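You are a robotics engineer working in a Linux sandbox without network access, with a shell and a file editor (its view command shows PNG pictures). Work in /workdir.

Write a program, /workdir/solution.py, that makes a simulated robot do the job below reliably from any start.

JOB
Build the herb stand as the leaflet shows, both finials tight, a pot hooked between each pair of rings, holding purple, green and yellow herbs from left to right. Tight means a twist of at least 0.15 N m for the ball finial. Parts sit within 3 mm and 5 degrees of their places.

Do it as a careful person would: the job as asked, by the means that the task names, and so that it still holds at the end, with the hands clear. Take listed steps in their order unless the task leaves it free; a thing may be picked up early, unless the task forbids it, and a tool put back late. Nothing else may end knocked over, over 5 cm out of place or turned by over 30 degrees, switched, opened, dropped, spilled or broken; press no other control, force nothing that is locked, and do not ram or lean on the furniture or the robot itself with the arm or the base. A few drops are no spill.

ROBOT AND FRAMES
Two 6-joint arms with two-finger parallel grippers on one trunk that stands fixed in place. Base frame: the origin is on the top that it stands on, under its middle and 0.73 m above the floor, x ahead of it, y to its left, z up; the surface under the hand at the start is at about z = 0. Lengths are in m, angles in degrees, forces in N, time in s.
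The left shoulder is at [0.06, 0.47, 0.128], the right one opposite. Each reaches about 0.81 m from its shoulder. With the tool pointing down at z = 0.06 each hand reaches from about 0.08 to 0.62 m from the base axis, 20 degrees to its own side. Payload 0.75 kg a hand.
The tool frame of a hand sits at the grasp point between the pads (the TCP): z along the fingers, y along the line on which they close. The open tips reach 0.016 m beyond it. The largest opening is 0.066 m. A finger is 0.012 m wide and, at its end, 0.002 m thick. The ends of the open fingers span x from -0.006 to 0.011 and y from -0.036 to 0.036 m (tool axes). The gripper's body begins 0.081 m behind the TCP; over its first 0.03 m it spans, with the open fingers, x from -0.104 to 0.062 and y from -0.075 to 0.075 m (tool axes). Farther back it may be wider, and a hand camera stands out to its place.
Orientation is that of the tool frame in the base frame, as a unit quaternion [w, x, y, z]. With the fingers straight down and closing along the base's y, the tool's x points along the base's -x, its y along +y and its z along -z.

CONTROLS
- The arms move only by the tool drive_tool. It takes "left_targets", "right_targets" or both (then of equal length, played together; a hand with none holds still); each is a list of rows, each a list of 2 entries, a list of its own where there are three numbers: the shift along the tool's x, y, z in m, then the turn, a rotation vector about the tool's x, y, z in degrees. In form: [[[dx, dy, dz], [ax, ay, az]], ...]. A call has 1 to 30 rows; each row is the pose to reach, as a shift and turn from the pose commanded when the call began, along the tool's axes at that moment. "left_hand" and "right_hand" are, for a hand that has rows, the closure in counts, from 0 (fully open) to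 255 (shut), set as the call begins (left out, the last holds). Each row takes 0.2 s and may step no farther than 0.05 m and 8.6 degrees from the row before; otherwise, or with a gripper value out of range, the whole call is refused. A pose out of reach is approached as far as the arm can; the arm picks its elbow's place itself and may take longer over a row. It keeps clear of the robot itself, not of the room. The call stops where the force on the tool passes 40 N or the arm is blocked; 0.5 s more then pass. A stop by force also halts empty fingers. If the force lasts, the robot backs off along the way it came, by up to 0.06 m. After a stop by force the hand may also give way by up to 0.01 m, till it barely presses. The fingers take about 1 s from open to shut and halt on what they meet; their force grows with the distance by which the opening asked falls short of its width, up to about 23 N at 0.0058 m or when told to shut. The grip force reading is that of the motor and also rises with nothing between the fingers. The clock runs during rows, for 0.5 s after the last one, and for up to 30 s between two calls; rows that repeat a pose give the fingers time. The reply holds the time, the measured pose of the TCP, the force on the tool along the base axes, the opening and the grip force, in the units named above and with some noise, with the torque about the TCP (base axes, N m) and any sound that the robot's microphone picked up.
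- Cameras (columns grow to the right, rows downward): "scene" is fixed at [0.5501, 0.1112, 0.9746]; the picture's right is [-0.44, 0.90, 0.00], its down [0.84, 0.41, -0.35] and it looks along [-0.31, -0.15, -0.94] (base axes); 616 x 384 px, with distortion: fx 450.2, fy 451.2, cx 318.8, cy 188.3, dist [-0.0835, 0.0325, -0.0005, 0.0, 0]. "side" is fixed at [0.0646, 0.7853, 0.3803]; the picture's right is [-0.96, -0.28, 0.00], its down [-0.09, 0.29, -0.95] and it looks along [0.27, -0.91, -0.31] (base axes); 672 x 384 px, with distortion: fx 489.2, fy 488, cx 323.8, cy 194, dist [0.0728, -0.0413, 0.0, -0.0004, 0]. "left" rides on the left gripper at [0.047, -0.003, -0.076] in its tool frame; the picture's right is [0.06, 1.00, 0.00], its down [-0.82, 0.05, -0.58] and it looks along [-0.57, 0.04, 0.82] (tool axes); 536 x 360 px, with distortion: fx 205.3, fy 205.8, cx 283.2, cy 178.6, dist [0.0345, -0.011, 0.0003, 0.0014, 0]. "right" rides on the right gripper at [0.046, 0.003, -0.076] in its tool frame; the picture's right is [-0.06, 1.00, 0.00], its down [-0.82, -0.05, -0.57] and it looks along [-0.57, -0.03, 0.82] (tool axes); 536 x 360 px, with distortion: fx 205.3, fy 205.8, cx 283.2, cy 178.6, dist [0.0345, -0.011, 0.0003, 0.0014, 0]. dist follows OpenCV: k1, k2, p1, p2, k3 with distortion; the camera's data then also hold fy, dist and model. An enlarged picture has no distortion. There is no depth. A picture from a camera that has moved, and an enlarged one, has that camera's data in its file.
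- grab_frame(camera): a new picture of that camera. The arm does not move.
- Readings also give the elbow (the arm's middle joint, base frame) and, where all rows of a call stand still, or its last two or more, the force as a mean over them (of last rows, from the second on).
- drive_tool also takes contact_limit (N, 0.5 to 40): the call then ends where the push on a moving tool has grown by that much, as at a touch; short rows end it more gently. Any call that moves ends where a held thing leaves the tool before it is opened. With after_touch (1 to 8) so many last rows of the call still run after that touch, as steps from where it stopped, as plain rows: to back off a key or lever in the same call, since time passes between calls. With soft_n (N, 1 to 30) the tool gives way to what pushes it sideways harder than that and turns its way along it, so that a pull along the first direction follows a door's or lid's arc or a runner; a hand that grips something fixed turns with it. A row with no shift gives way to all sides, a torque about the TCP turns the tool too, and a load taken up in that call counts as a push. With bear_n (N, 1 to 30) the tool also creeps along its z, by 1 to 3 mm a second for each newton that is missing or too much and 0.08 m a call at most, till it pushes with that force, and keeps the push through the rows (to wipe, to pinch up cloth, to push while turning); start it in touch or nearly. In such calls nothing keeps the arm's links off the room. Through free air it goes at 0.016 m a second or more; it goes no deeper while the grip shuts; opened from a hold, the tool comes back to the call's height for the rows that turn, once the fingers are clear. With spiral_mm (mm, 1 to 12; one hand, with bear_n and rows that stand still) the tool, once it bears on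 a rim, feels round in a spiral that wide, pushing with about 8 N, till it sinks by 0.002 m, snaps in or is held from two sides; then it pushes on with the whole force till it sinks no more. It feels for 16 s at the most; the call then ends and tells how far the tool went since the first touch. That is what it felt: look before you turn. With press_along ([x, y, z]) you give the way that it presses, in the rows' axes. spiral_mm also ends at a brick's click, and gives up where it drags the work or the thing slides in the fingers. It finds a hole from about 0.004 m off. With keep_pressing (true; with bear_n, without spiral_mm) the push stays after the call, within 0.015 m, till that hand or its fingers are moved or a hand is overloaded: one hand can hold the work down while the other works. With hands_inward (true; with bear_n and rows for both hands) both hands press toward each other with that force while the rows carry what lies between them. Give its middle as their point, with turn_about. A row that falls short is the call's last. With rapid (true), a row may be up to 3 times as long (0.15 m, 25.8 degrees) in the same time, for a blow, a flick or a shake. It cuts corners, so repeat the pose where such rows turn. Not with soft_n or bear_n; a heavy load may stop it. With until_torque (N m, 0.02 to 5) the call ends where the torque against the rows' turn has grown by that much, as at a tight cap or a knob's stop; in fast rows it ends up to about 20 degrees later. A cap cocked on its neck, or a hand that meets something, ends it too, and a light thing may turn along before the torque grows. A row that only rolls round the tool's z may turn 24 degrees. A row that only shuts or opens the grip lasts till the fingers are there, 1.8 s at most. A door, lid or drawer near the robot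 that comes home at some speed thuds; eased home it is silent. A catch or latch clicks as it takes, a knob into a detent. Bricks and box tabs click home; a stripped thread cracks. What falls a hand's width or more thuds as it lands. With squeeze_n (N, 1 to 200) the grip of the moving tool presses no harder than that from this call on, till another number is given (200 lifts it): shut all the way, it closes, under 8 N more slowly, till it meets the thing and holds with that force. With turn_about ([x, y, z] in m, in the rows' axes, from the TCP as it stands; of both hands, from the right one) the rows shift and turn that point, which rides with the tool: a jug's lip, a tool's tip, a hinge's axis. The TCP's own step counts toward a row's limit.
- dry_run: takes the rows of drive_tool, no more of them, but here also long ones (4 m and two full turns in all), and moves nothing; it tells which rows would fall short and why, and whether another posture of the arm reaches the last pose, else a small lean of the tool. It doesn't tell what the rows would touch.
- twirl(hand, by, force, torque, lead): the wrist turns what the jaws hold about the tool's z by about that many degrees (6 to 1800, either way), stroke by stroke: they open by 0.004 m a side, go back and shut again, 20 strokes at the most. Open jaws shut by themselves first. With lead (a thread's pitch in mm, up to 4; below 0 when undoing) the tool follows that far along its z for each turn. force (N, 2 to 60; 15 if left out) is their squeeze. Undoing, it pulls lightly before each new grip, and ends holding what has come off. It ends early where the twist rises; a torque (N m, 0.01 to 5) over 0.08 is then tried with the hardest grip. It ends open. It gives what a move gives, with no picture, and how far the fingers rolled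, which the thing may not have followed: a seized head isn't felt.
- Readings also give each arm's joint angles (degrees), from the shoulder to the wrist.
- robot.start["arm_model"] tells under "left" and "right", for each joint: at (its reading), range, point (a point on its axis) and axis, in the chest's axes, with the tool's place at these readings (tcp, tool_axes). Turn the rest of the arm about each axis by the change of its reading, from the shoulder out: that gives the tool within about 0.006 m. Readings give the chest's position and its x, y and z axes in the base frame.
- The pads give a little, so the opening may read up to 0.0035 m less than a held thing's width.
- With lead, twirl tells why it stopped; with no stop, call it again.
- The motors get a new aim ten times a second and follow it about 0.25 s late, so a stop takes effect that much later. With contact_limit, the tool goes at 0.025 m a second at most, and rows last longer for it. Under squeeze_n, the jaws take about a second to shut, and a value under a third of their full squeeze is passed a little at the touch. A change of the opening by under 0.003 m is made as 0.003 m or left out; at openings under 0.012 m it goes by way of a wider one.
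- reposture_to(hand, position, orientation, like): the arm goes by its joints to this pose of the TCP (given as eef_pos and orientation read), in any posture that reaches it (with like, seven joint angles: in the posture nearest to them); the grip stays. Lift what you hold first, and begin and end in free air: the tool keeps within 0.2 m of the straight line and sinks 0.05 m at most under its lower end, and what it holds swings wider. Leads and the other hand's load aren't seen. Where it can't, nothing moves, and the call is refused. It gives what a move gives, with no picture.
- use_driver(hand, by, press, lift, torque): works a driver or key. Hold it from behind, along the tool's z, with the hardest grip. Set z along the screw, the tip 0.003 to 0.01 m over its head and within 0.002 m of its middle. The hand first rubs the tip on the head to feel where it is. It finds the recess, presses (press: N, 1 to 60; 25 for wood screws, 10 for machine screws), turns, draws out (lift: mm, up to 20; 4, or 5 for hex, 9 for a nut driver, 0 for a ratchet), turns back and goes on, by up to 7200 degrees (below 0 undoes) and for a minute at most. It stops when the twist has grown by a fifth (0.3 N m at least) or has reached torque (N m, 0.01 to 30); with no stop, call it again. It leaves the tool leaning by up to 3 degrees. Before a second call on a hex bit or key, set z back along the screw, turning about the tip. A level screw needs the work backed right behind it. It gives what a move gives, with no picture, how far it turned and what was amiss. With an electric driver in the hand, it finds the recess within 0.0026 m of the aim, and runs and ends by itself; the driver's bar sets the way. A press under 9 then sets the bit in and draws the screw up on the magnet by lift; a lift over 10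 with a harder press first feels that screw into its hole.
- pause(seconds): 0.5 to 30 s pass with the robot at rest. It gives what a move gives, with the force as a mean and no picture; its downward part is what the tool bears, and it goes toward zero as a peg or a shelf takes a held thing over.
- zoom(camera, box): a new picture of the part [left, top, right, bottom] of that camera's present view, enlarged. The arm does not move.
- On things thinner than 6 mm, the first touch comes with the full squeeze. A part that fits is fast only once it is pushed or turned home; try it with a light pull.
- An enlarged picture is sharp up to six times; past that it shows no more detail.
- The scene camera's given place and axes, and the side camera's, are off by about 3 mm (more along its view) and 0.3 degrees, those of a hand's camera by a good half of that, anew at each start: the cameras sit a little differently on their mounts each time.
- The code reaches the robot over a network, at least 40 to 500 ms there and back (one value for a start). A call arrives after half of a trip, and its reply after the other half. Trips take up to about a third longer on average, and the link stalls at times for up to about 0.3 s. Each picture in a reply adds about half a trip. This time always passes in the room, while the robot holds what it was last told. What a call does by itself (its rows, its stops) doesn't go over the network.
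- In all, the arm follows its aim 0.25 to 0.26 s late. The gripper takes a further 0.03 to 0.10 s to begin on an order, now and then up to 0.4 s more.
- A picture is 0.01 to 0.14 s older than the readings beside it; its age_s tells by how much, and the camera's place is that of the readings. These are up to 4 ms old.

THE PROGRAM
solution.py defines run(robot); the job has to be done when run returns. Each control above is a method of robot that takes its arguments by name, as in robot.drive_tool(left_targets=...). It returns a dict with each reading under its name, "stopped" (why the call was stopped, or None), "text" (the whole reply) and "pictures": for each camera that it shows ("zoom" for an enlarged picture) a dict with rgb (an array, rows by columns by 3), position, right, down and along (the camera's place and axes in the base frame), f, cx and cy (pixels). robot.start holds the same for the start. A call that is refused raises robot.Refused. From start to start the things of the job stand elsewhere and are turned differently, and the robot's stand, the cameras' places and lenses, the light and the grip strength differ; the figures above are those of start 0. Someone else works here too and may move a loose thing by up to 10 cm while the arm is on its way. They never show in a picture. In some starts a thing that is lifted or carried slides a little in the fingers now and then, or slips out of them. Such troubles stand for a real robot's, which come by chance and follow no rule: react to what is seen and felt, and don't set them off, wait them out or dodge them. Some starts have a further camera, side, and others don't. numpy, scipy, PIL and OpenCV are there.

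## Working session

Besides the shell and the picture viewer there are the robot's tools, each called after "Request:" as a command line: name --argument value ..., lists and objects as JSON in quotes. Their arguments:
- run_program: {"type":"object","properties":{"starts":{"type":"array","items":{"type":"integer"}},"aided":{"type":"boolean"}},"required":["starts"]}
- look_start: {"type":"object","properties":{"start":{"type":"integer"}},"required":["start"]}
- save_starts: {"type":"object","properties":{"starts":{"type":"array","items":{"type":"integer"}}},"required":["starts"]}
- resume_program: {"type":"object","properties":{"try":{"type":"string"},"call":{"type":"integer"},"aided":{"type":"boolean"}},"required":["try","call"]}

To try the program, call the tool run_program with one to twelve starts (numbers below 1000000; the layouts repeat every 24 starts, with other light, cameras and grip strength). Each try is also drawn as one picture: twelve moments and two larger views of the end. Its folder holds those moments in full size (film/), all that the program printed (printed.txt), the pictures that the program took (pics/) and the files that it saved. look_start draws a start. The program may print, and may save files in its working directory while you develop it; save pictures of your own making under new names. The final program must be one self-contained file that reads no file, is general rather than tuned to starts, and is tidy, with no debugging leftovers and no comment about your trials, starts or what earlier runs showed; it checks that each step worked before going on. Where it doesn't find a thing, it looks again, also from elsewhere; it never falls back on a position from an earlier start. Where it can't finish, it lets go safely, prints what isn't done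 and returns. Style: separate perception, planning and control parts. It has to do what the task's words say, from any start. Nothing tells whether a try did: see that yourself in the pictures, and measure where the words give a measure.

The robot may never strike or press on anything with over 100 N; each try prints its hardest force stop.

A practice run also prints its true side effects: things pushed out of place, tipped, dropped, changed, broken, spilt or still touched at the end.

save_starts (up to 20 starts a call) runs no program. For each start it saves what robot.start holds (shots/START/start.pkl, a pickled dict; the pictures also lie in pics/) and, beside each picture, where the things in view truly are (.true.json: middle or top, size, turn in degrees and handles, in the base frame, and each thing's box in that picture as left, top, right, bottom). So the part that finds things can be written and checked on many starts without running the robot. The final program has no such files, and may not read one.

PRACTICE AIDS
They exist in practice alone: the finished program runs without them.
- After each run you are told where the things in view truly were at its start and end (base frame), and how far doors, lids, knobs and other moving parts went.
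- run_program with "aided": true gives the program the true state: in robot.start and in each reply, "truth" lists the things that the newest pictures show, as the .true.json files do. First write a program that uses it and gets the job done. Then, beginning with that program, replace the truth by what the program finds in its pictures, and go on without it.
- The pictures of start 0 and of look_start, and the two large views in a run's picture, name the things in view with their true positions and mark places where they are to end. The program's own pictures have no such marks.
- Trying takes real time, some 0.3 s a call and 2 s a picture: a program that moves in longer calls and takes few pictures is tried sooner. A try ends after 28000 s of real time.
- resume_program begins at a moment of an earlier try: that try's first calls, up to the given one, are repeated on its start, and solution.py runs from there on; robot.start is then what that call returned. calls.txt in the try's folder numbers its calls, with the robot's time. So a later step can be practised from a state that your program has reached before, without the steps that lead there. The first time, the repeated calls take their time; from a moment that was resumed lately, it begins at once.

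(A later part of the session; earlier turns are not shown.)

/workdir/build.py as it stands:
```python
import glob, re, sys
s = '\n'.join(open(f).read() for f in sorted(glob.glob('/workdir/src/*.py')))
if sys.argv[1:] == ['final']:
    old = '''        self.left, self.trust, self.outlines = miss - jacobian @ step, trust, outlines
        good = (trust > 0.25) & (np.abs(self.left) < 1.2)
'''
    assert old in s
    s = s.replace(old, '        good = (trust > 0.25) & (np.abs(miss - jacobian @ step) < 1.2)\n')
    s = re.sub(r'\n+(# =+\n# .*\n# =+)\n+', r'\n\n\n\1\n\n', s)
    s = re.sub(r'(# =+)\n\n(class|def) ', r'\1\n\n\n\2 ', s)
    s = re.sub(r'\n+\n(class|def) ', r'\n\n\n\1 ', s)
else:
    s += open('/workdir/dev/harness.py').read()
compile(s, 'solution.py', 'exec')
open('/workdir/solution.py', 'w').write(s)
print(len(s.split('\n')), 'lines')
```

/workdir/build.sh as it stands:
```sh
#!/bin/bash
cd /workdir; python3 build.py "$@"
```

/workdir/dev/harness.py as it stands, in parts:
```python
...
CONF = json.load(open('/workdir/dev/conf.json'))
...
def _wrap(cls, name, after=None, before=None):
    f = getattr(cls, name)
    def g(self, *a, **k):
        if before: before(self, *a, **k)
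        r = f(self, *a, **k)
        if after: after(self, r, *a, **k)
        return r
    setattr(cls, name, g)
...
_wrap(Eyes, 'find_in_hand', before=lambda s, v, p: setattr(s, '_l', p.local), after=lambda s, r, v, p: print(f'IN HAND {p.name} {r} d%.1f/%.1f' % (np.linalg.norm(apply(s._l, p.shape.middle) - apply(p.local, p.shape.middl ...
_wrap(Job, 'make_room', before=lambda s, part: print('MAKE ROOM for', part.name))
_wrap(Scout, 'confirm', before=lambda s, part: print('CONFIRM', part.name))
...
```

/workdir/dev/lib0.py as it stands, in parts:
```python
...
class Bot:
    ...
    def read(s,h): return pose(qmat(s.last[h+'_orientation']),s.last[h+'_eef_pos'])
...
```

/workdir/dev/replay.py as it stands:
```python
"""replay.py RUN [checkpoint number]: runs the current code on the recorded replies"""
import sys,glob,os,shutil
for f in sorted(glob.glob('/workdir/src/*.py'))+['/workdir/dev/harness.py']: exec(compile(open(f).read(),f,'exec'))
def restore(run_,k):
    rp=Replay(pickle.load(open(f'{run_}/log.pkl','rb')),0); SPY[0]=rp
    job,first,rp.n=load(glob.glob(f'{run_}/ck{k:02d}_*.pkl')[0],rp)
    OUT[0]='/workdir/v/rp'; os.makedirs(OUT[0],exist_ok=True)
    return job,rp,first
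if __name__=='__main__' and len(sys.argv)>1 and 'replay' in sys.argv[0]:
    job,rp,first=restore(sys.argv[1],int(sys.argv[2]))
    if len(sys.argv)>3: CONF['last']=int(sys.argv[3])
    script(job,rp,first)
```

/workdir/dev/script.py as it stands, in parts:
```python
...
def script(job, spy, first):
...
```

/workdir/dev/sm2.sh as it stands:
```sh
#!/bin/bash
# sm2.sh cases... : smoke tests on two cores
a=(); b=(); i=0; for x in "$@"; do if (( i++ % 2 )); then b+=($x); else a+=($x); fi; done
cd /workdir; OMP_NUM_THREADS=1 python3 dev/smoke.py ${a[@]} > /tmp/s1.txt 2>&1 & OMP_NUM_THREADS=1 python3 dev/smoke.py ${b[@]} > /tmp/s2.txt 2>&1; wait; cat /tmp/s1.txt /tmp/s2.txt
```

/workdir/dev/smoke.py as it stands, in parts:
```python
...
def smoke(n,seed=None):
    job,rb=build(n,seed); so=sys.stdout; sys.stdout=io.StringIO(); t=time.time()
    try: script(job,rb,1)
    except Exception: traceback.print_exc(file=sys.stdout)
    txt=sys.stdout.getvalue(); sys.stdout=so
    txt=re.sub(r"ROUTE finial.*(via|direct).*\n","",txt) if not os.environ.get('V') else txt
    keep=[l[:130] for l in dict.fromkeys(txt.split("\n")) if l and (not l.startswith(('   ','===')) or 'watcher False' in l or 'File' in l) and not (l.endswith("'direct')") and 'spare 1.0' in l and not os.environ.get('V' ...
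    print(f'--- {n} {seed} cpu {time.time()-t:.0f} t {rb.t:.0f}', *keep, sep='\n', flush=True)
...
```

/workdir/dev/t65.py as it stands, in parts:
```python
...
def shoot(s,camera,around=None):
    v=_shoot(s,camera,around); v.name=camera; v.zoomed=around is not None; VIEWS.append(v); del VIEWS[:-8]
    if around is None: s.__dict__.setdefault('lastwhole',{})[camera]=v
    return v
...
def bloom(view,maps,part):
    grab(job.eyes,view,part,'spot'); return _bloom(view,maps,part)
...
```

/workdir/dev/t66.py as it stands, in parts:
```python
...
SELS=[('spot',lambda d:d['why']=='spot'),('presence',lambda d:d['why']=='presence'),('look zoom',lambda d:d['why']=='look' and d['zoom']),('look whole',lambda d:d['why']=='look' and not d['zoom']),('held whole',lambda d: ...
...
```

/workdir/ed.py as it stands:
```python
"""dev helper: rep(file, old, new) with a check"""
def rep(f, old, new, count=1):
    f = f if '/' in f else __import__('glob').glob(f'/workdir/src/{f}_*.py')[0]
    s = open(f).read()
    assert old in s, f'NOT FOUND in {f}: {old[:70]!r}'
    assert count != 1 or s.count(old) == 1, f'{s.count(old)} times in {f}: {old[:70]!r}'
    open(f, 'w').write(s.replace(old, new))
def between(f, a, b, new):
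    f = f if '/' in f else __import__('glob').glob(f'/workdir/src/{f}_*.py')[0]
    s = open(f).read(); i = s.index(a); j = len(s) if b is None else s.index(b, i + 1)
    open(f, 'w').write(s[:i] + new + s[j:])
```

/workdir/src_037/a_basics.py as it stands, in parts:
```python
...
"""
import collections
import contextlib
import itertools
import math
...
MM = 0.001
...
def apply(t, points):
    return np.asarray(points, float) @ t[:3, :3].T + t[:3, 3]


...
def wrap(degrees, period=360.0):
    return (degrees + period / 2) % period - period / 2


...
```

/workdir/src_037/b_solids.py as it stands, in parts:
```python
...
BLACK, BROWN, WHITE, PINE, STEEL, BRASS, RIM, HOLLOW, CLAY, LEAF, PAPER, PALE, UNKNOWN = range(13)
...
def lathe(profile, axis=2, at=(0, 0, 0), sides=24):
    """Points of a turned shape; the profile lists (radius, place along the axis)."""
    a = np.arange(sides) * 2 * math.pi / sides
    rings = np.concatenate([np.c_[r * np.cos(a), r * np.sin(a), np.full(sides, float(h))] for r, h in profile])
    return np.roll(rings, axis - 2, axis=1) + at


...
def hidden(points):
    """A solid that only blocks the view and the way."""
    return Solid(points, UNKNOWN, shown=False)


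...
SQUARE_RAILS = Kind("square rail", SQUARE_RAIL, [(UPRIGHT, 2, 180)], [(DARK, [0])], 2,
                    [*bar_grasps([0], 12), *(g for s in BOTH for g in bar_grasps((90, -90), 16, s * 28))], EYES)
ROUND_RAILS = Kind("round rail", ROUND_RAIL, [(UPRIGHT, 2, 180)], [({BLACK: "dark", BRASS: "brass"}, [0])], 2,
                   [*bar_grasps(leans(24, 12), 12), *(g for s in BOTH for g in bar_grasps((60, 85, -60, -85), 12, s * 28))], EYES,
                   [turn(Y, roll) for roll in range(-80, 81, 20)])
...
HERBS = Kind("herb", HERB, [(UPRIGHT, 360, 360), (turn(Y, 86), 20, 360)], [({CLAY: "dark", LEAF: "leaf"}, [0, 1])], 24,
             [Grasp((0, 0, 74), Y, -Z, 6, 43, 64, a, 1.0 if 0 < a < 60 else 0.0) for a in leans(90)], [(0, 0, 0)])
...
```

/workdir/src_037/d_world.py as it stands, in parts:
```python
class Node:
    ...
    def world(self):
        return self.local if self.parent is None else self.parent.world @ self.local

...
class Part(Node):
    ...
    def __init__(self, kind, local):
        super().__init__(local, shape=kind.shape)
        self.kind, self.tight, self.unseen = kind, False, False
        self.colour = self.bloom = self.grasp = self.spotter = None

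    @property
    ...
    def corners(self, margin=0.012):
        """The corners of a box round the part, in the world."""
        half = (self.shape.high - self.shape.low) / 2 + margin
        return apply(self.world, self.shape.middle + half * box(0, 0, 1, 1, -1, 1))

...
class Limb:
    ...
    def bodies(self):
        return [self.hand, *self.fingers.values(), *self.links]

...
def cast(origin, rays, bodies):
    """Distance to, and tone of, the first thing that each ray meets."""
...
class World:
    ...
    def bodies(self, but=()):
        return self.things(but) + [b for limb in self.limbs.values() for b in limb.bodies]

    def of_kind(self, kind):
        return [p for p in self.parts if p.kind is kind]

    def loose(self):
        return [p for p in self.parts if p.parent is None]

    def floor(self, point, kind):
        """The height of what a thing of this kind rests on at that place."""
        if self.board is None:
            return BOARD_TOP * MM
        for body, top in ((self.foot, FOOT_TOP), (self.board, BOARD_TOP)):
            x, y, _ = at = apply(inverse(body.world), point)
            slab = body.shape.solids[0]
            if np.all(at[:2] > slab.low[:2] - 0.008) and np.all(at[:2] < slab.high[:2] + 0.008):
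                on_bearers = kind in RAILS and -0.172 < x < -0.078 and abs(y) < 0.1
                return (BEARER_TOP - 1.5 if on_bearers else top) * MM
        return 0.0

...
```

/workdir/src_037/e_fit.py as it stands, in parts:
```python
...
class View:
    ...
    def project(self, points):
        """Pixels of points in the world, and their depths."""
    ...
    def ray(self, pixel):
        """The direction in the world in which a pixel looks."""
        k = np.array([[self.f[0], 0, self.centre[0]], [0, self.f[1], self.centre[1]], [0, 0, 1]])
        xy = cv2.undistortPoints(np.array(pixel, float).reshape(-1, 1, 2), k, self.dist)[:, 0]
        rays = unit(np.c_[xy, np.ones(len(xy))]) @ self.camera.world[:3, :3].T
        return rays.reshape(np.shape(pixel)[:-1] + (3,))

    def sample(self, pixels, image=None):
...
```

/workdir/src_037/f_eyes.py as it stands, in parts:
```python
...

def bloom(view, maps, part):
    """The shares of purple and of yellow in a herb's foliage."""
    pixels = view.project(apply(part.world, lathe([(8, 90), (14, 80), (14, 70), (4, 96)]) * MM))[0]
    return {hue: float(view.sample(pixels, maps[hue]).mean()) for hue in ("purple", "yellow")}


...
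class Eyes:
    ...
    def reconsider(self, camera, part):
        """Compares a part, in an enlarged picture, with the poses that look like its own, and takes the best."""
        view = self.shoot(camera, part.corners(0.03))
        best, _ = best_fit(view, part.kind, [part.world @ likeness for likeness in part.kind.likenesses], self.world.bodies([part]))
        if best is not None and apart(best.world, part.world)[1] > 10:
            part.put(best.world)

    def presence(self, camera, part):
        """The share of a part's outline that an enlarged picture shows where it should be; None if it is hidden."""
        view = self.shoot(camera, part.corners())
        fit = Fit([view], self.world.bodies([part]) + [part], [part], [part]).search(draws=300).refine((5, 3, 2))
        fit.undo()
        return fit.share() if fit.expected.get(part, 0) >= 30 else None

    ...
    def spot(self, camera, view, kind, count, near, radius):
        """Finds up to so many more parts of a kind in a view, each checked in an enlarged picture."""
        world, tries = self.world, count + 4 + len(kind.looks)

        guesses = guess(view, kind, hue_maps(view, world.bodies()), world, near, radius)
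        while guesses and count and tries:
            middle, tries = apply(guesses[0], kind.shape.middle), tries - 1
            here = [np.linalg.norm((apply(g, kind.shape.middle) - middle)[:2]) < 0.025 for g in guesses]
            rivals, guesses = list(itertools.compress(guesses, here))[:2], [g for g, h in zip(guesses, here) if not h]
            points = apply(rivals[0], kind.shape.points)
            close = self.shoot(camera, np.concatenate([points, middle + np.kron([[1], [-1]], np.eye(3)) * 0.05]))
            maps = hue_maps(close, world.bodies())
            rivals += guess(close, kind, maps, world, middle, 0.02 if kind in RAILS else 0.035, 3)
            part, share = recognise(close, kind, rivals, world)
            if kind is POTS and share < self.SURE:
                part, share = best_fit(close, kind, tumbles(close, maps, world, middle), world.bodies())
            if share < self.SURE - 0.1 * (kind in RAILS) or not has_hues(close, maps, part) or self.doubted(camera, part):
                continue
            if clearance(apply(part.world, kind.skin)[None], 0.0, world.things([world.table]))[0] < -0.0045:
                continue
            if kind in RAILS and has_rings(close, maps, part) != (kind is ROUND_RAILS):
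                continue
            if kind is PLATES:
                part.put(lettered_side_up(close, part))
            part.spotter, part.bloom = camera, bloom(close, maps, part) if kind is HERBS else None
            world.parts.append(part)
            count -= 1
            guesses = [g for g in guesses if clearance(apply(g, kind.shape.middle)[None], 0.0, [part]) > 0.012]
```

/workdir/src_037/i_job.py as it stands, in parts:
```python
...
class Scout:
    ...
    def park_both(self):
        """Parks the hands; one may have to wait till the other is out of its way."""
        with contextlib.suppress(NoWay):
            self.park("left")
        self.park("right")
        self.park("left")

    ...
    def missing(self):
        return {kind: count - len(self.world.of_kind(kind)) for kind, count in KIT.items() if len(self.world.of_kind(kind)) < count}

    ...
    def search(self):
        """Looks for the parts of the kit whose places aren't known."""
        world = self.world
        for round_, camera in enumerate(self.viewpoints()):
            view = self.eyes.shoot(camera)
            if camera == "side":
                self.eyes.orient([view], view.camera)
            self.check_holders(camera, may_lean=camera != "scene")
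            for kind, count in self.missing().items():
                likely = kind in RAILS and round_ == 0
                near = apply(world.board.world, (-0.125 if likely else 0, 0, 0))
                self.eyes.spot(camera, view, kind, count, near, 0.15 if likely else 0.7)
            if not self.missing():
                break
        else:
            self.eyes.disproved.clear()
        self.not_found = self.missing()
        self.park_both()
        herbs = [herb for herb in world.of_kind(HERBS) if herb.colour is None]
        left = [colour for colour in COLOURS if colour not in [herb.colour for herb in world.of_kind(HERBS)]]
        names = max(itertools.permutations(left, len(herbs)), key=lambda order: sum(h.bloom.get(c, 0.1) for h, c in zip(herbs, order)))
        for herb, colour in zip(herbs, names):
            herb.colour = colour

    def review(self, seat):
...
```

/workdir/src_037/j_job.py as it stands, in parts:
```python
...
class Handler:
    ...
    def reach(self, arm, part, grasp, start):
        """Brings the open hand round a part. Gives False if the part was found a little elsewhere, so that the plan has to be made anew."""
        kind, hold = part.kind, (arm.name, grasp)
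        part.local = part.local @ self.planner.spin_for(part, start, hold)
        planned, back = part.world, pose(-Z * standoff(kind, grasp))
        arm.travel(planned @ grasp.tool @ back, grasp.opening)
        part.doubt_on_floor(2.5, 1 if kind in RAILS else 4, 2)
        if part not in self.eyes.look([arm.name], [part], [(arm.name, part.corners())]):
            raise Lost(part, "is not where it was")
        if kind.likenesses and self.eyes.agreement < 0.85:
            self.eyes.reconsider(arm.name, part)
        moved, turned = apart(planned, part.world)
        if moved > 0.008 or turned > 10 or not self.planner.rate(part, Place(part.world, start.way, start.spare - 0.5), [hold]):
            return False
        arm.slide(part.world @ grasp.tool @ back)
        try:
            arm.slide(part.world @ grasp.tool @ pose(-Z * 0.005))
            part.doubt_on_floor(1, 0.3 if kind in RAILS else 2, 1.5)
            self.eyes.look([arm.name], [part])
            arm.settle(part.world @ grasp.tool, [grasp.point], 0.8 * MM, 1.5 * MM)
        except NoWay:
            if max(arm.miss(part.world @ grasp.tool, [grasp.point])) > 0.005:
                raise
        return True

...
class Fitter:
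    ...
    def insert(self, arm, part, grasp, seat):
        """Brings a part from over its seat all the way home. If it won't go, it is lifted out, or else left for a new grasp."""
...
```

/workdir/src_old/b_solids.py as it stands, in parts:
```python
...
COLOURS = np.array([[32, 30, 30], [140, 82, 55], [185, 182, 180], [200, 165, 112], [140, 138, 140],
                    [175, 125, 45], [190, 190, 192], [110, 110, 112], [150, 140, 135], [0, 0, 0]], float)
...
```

```bash
cd /workdir && python3 - <<'E'
exec(open('/workdir/ed.py').read())
rep('a','import collections\n','import collections\nimport colorsys\n')
rep('d','''        self.kind, self.tight, self.unseen = kind, False, False
        self.colour = self.bloom = self.grasp = self.spotter = None
''','''        self.kind, self.tight, self.unseen, self.hues = kind, False, False, []
        self.colour = self.grasp = self.spotter = None
''')
rep('d','''    def floor(self, point, kind):
''','''    def name_herbs(self):
        """Shares out among the loose herbs the colours that no other herb has, as best suits the hues seen of them."""
        def misfit(herb, colour):
            return sum(min(abs(wrap(hue - HERB_HUES[colour])), 40) for hue in herb.hues)

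        herbs = [part for part in self.loose() if part.kind is HERBS]
        free = [colour for colour in HERB_HUES if not any(part.colour == colour for part in self.parts if part not in herbs)]
        for herb, colour in zip(herbs, min(itertools.permutations(free, len(herbs)), key=lambda names: sum(map(misfit, herbs, names)))):
            herb.colour = colour

    def floor(self, point, kind):
''')
rep('f','''def bloom(view, maps, part):
    """The shares of purple and of yellow in a herb's foliage."""
    pixels = view.project(apply(part.world, lathe([(8, 90), (14, 80), (14, 70), (4, 96)]) * MM))[0]
    return {hue: float(view.sample(pixels, maps[hue]).mean()) for hue in ("purple", "yellow")}
''','''def foliage_hues(view, herb, bodies):
    """A list with the hue, in degrees, of the most colourful pixels well inside a herb's foliage; empty if that is hidden."""
    grid = np.stack(np.meshgrid(*(np.arange(0, length, 2) for length in view.size)), -1)
    eye, rays = view.camera.world[:3, 3], view.ray(grid).reshape(-1, 3)
    depth, tone = cast(eye, rays, [herb])
    foliage = ((tone == LEAF) & (depth < cast(eye, rays, bodies)[0])).reshape(grid.shape[:2])
    if foliage.sum() < 200:
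        return []
    inward = cv2.distanceTransform(np.pad(foliage, 1).astype(np.uint8), cv2.DIST_L2, 3)[1:-1, 1:-1]
    pixels = view.sample(grid[inward > 0.35 * inward.max()]).astype(float)
    return [360 * colorsys.rgb_to_hsv(*np.average(pixels, 0, (np.ptp(pixels, axis=1) + 1) ** 8))[0]]
''')
rep('f','''            part.spotter, part.bloom = camera, bloom(close, maps, part) if kind is HERBS else None
''','''            if kind is HERBS:
                part.hues = foliage_hues(close, part, world.bodies())
            part.spotter = camera
''')
rep('f','''    def presence(self, camera, part):
''','''    def confirm_colour(self, camera, herb):
        """Looks at a herb from close by, which counts double, and names the herbs anew; tells whether this one keeps its colour."""
        colour = herb.colour
        herb.hues += 2 * foliage_hues(self.shoot(camera, herb.corners()), herb, self.world.bodies([herb]))
        self.world.name_herbs()
        return herb.colour == colour

    def presence(self, camera, part):
''')
rep('i','''        herbs = [herb for herb in world.of_kind(HERBS) if herb.colour is None]
        left = [colour for colour in COLOURS if colour not in [herb.colour for herb in world.of_kind(HERBS)]]
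        names = max(itertools.permutations(left, len(herbs)), key=lambda order: sum(h.bloom.get(c, 0.1) for h, c in zip(herbs, order)))
        for herb, colour in zip(herbs, names):
            herb.colour = colour
''','')
rep('i','''        self.not_found = self.missing()
        self.park_both()
''','''        self.not_found = self.missing()
        world.name_herbs()
        self.park_both()
''')
rep('j','''            self.eyes.reconsider(arm.name, part)
''','''            self.eyes.reconsider(arm.name, part)
        if kind is HERBS and not self.eyes.confirm_colour(arm.name, part):
            return False
''')
rep('j','''Gives False if the part was found a little elsewhere, so that the plan has to be made anew."""''','''Gives False if the part is not quite as it was thought, so that a new plan is needed."""''')
E
sed -n 222,233p src/b_solids.py; grep -n "def wrap" -A3 src/a_basics.py; cat dev/smoke.py; grep -n "bloom" dev/script.py build.py
```

```text
ROUND_RAILS = Kind("round rail", ROUND_RAIL, [(UPRIGHT, 2, 180)], [({BLACK: "dark", BRASS: "brass"}, [0])], 2,
                   [*bar_grasps(leans(24, 12), 12), *(g for s in BOTH for g in bar_grasps((60, 85, -60, -85), 12, s * 28))], EYES,
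                   [turn(Y, roll) for roll in range(-80, 81, 20)])
FINIALS = Kind("finial", FINIAL, [(UPRIGHT, 360, 360), (turn(Y, 87), 30, 360)], [(DARK, [0, 1])], 24,
               [Grasp((0, 0, BALL_MIDDLE), Y, -Z, 8, 27.5, 44, a, centred=True) for a in leans(90)]
               + [Grasp((0, 0, 18.5), s * Z, X, 9, 37, 54, cost=0.5) for s in BOTH], [(0, 0, 0)])
POTS = Kind("pot", POT, [(UPRIGHT, 360, 360)] + [(lying_on(down), 30, 360) for down in ((36, 92, -14), (36, -92, -14), (96, 0, -28))],
            [({HOLLOW: "grey"}, [0]), (SHINY, [0]), (SHINY, [1, 2, 3])], 1,
            list(wall_grasps()), [(HOOK_X, s * 10, 65) for s in BOTH], [turn(Z, a) for a in range(0, 360, 20)])
HERBS = Kind("herb", HERB, [(UPRIGHT, 360, 360), (turn(Y, 86), 20, 360)], [({CLAY: "dark", LEAF: "leaf"}, [0, 1])], 24,
             [Grasp((0, 0, 74), Y, -Z, 6, 43, 64, a, 1.0 if 0 < a < 60 else 0.0) for a in leans(90)], [(0, 0, 0)])
RAILS = (SQUARE_RAILS, ROUND_RAILS)
97:def wrap(degrees, period=360.0):
98-    return (degrees + period / 2) % period - period / 2
99-
100-
"""smoke.py START [seed]: blind dry run of planning and code paths on a layout built from the truth; ideal arm, stub eyes"""
exec(open('/workdir/dev/replay.py').read().replace("if __name__","if 0 and __name__"))
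import re; exec(open('/workdir/dev/script.py').read()); OUT[0]='/tmp'
class Ideal(Spy):
    def __init__(s,start): s.start,s.n,s.t,s.truth,s.Refused,s.log=start,0,0,None,KeyError,[]; s.gap={h:.066 for h in HANDS}; s.width=None; s.T=0; s.strokes=0
    def drive_tool(s,**k):
        s.n+=1; P={}; r={'stopped':None,'text':''}
        for h,a in s.job.arms.items():
            if h+'_targets' in k:
                d,t=k[h+'_targets'][-1]; P[h]=nudge(a.command,np.r_[d,np.array(t)*DEG]); s.t+=.2*len(k[h+'_targets'])+.5
                if h+'_hand' in k: s.gap[h]=s.width if k[h+'_hand']==255 else .066*(1-k[h+'_hand']/255); s.T=0
                if t==[0,0,3] or np.allclose(t,[0,0,3]): s.T+=.06
                if 'until_torque' in k:
                    s.strokes+=1
                    if s.strokes%8==0: r['stopped']='torque'
            p=P.get(h,a.limb.read); x,y,z,w=Rotation.from_matrix(p[:3,:3]).as_quat()
            r.update({h+'_eef_pos':p[:3,3],h+'_orientation':[w,x,y,z],h+'_finger_gap':s.gap[h],h+'_finger_force':0,h+'_ft_force':[0,0,0],h+'_torque':[0,0,s.T]})
        return r
def build(n,seed=None):
    st=pickle.load(open(f'/workdir/shots/{n}/start.pkl','rb')); rb=Ideal(st); SPY[0]=rb; job=rb.job=Job(rb); w=job.world
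    T=json.load(open(f'/workdir/shots/{n}/pics/000_scene.true.json')); T=T if isinstance(T,list) else T['things']
    f=[t for t in T if 'foot' in t['name']][0]; b=Node(pose(np.array(f['centre'])*[1,1,0]),shape=BOARD); w.anchor(b,Node(np.eye(4),None,b,FOOT))
    l=[t for t in T if t['name']=='leaflet']; w.leaflet=Node(pose(np.array(l[0]['centre'])*[1,1,0],turn(Z,l[0]['yaw']+90)),shape=LEAFLET) if l else None
    rng=np.random.default_rng(seed)
    for key,kind in (('post',POSTS),('plate',PLATES),('square rail',SQUARE_RAILS),('round rail',ROUND_RAILS),('finial',FINIALS),('pot',POTS),('bunch',HERBS)):
        for t in T:
            if key in t['name']:
                R=turn(Z,t['yaw']+90 if seed is None or kind not in (POTS,FINIALS,HERBS) else rng.uniform(0,360))@(kind.rests[1][:3,:3] if t['tilt']>45 else np.eye(3))
                p=Part(kind,pose(np.array(t['centre'])-R@kind.shape.middle,R)); p.colour=t['name'].split()[0] if kind is HERBS else None
                c=p.middle; p.local[2,3]+=w.floor(c,kind)-apply(p.local,kind.shape.points)[:,2].min() if kind in (HERBS,FINIALS,POTS) else 0
                w.parts.append(p)
    if seed is not None:
        for p in w.parts:
            if p.kind in (POTS,FINIALS,HERBS):
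                home=p.local
                for _ in range(30):
                    p.local=shifted(home,np.r_[rng.uniform(-.07,.07,2),0]); sk=apply(p.local,p.kind.skin); p.local[2,3]+=w.floor(p.middle,p.kind)-sk[:,2].min(); sk=apply(p.local,p.kind.skin)
                    if clearance(sk[None],0.,[b for b in w.things([p,w.table,w.board])])[0]>.02 and clearance(sk[None]+Z*.004,0.,[w.board])[0]>.002 and w.floor(p.middle,p.kind)<.01 and abs(p.middle[1])<.5: break
                else: p.local=home
    if os.environ.get('DROP'):
        for key in os.environ['DROP'].split(','):
            kind=globals()[key]; p=w.of_kind(kind)[rng.integers(len(w.of_kind(kind)))]; home=p.local; c=p.middle
            for k in range(400):
                if kind in RAILS: R=turn(Z,rng.normal(0,6))@turn(Y,rng.choice([90,-90]) if kind is SQUARE_RAILS else rng.uniform(-90,90))
                else: R=turn(Z,rng.uniform(0,360))@kind.rests[rng.integers(1,len(kind.rests))][:3,:3]
                at=c+np.r_[rng.uniform(-1,1,2)*(.02 if kind in RAILS else .04+k*.0003),0]
                p.local=pose(at-R@kind.shape.middle,R); sk=apply(p.local,kind.skin); p.local[2,3]+=w.floor(p.middle,kind)-sk[:,2].min()
                if kind in RAILS: p.local=w.lay(kind,p.local,p.middle+Z)
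                sk=apply(p.local,kind.skin)
                if clearance(sk[None]+Z*.003,0.,w.things([p,w.table]))[0]>.002: break
            else: p.local=home
    for a in job.arms.values(): a.FRICTION=np.full(6,1e-6)
    return job,rb
Eyes.look=lambda s,h,f=(),c=(),**k: list(f)
Eyes.reconsider=lambda s,c,p: None
Eyes.follow_foot=lambda s,c: None
Eyes.presence=lambda s,c,p: 1.0
Scout.search=lambda s: None
_p0=Handler.seize
def _pick(s,arm,part,grasp): SPY[0].width=grasp.width-.001; return _p0(s,arm,part,grasp)
Handler.seize=_pick
def smoke(n,seed=None):
    job,rb=build(n,seed); so=sys.stdout; sys.stdout=io.StringIO(); t=time.time()
    try: script(job,rb,1)
    except Exception: traceback.print_exc(file=sys.stdout)
    txt=sys.stdout.getvalue(); sys.stdout=so
    txt=re.sub(r"ROUTE finial.*(via|direct).*\n","",txt) if not os.environ.get('V') else txt
    keep=[l[:130] for l in dict.fromkeys(txt.split("\n")) if l and (not l.startswith(('   ','===')) or 'watcher False' in l or 'File' in l) and not (l.endswith("'direct')") and 'spare 1.0' in l and not os.environ.get('V')) and l!='UNDONE ()']
    print(f'--- {n} {seed} cpu {time.time()-t:.0f} t {rb.t:.0f}', *keep, sep='\n', flush=True)
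if 'smoke' in sys.argv[0]:
    for a in sys.argv[1:]: smoke(*map(int,a.split(':')))
dev/script.py:9:        print('  ', p.name, '~', t['name'], np.round((p.middle - off - t['centre']) * 1000, 1), 'yaw', round(wrap(heading(p.world[:3, 0]) - t['yaw'] - 90)) if p.kind in (POTS, SQUARE_RAILS, ROUND_RAILS) else '', 'tilt', round(angle_between(p.world[:3, 2], Z)), t['tilt'], {k: round(v, 2) for k, v in (getattr(p, 'bloom', None) or {}).items()} or '')
```

```bash
cd /workdir && python3 - <<'E'
exec(open('/workdir/ed.py').read())
rep('b','''RAILS = (SQUARE_RAILS, ROUND_RAILS)
''','''RAILS = (SQUARE_RAILS, ROUND_RAILS)
HERB_HUES = {"purple": 272, "green": 100, "yellow": 50}
''')
s=open('dev/script.py').read().replace("{k: round(v, 2) for k, v in (getattr(p, 'bloom', None) or {}).items()} or ''","np.round(getattr(p, 'hues', []))"); open('dev/script.py','w').write(s)
s=open('dev/smoke.py').read().replace("if kind is HERBS else None\n","if kind is HERBS else None; p.hues=[HERB_HUES[p.colour]] if p.colour else []\n").replace("Eyes.follow_foot=","Eyes.confirm_colour=lambda s,c,p: s.world.name_herbs() or True\nEyes.follow_foot="); open('dev/smoke.py','w').write(s)
s=open('dev/harness.py').read().replace("_wrap(Job, 'make_room'","_wrap(Eyes, 'confirm_colour', after=lambda s, r, c, p: print('COLOUR', r, p.name, np.round(p.hues)))\n_wrap(Job, 'make_room'"); open('dev/harness.py','w').write(s)
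E
cat > dev/t68.py <<'E'
import sys,colorsys; sys.path.insert(0,'dev')
from t66 import *
for title,sel in SELS[:3]:
    R={}
    for d in filter(sel,D):
        m=(d['mine']==9).astype(np.uint8)
        if m.sum()<200: R.setdefault(('hidden',True),[]).append(m.sum()); continue
        dist=cv2.distanceTransform(np.pad(m,1),cv2.DIST_L2,3)[1:-1,1:-1]
        px=cv2.GaussianBlur(d['rgb'].astype(np.float32),(0,0),.6)[::2,::2][dist>.35*dist.max()].astype(float)
        R.setdefault((d['label'],d['up']),[]).append(360*colorsys.rgb_to_hsv(*np.average(px,0,(np.ptp(px,axis=1)+1)**8))[0])
    print('  ',title,{k[0][:3]+'^_'[not k[1]]:(len(v),int(min(v)),int(max(v))) for k,v in sorted(R.items())})
E
sleep 300; cat herbs/log.txt | wc -l; python3 dev/t68.py; awk 'length>140' src/*.py
```

```text
63
   spot {'gre_': (2, 95, 104), 'gre^': (18, 93, 105), 'non_': (1, 50, 50), 'pur_': (6, 266, 276), 'pur^': (15, 264, 288), 'yel_': (5, 50, 61), 'yel^': (15, 43, 50)}
   presence {'gre_': (2, 95, 104), 'gre^': (22, 93, 104), 'pur_': (8, 266, 278), 'pur^': (15, 263, 289), 'yel_': (5, 49, 57), 'yel^': (19, 43, 50)}
   look zoom {'gre_': (3, 97, 109), 'gre^': (56, 90, 116), 'pur_': (10, 266, 280), 'pur^': (53, 259, 283), 'yel_': (9, 44, 58), 'yel^': (54, 41, 53)}
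```

```bash
cd /workdir && pgrep -f t65 | wc -l; ./build.sh && dev/sm2.sh 0 1 | cut -c1-150; python3 - <<'E'
import sys
sys.argv=['x']
exec(open('/workdir/dev/replay.py').read().replace("if __name__","if 0 and __name__"))
exec(open('/workdir/dev/script.py').read()); DROPS.clear()
save_fit=lambda *a,**k:None
for r in ('037_start169','037_start18'):
    job,rp,first=restore('runs/'+r,0); CONF['last']=0; CONF['cap']=1e9
    so=sys.stdout; sys.stdout=io.StringIO()
    try: script(job,rp,first)
    except Exception as e: print(repr(e),file=so)
    sys.stdout=so
    print([(p.name,np.round(p.hues),np.round(p.middle,2)) for p in job.world.of_kind(HERBS)])
E
```

```text
0
2839 lines
--- 0 None cpu 53 t 797
--- 1 None cpu 33 t 749
[('green herb', array([103.]), array([ 0.11, -0.3 ,  0.06])), ('purple herb', array([266.]), array([ 0.2 , -0.38,  0.06])), ('yellow herb', array([51.]), array([ 0.36, -0.41,  0.02]))]
[('purple herb', array([264.]), array([ 0.15, -0.25,  0.06])), ('green herb', array([104.]), array([ 0.28, -0.42,  0.02])), ('yellow herb', array([50.]), array([ 0.37, -0.44,  0.02]))]
```

```bash
cd /workdir && cat build.py; ./build.sh final && cp solution.py final_2.py && rm -rf src_f2 && cp -r src src_f2 && python3 -m pyflakes solution.py 2>&1 | head; python3 -c "import ast;ast.parse(open('solution.py').read())"; grep -n "open(\|pickle\|truth\|print(" solution.py; md5sum solution.py
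```

```text
import glob, re, sys
s = '\n'.join(open(f).read() for f in sorted(glob.glob('/workdir/src/*.py')))
if sys.argv[1:] == ['final']:
    old = '''        self.left, self.trust, self.outlines = miss - jacobian @ step, trust, outlines
        good = (trust > 0.25) & (np.abs(self.left) < 1.2)
'''
    assert old in s
    s = s.replace(old, '        good = (trust > 0.25) & (np.abs(miss - jacobian @ step) < 1.2)\n')
    s = re.sub(r'\n+(# =+\n# .*\n# =+)\n+', r'\n\n\n\1\n\n', s)
    s = re.sub(r'(# =+)\n\n(class|def) ', r'\1\n\n\n\2 ', s)
    s = re.sub(r'\n+\n(class|def) ', r'\n\n\n\1 ', s)
else:
    s += open('/workdir/dev/harness.py').read()
compile(s, 'solution.py', 'exec')
open('/workdir/solution.py', 'w').write(s)
print(len(s.split('\n')), 'lines')
2667 lines
python3.13: No module named pyflakes
2319:            print(f"{seat.name}: {loss}")
2336:            print(f"{seat.name}: {trouble}")
2627:                print(f"{seat.name}: {trouble}")
2649:                print(trouble)
2663:        print(f"Stopped: {trouble}.")
2666:        print(f"Not done: {', '.join(job.undone())}." if job.undone() else "The herb stand is built.")
32cc96f4a0e933f0b5e724b71cd68538  solution.py
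```

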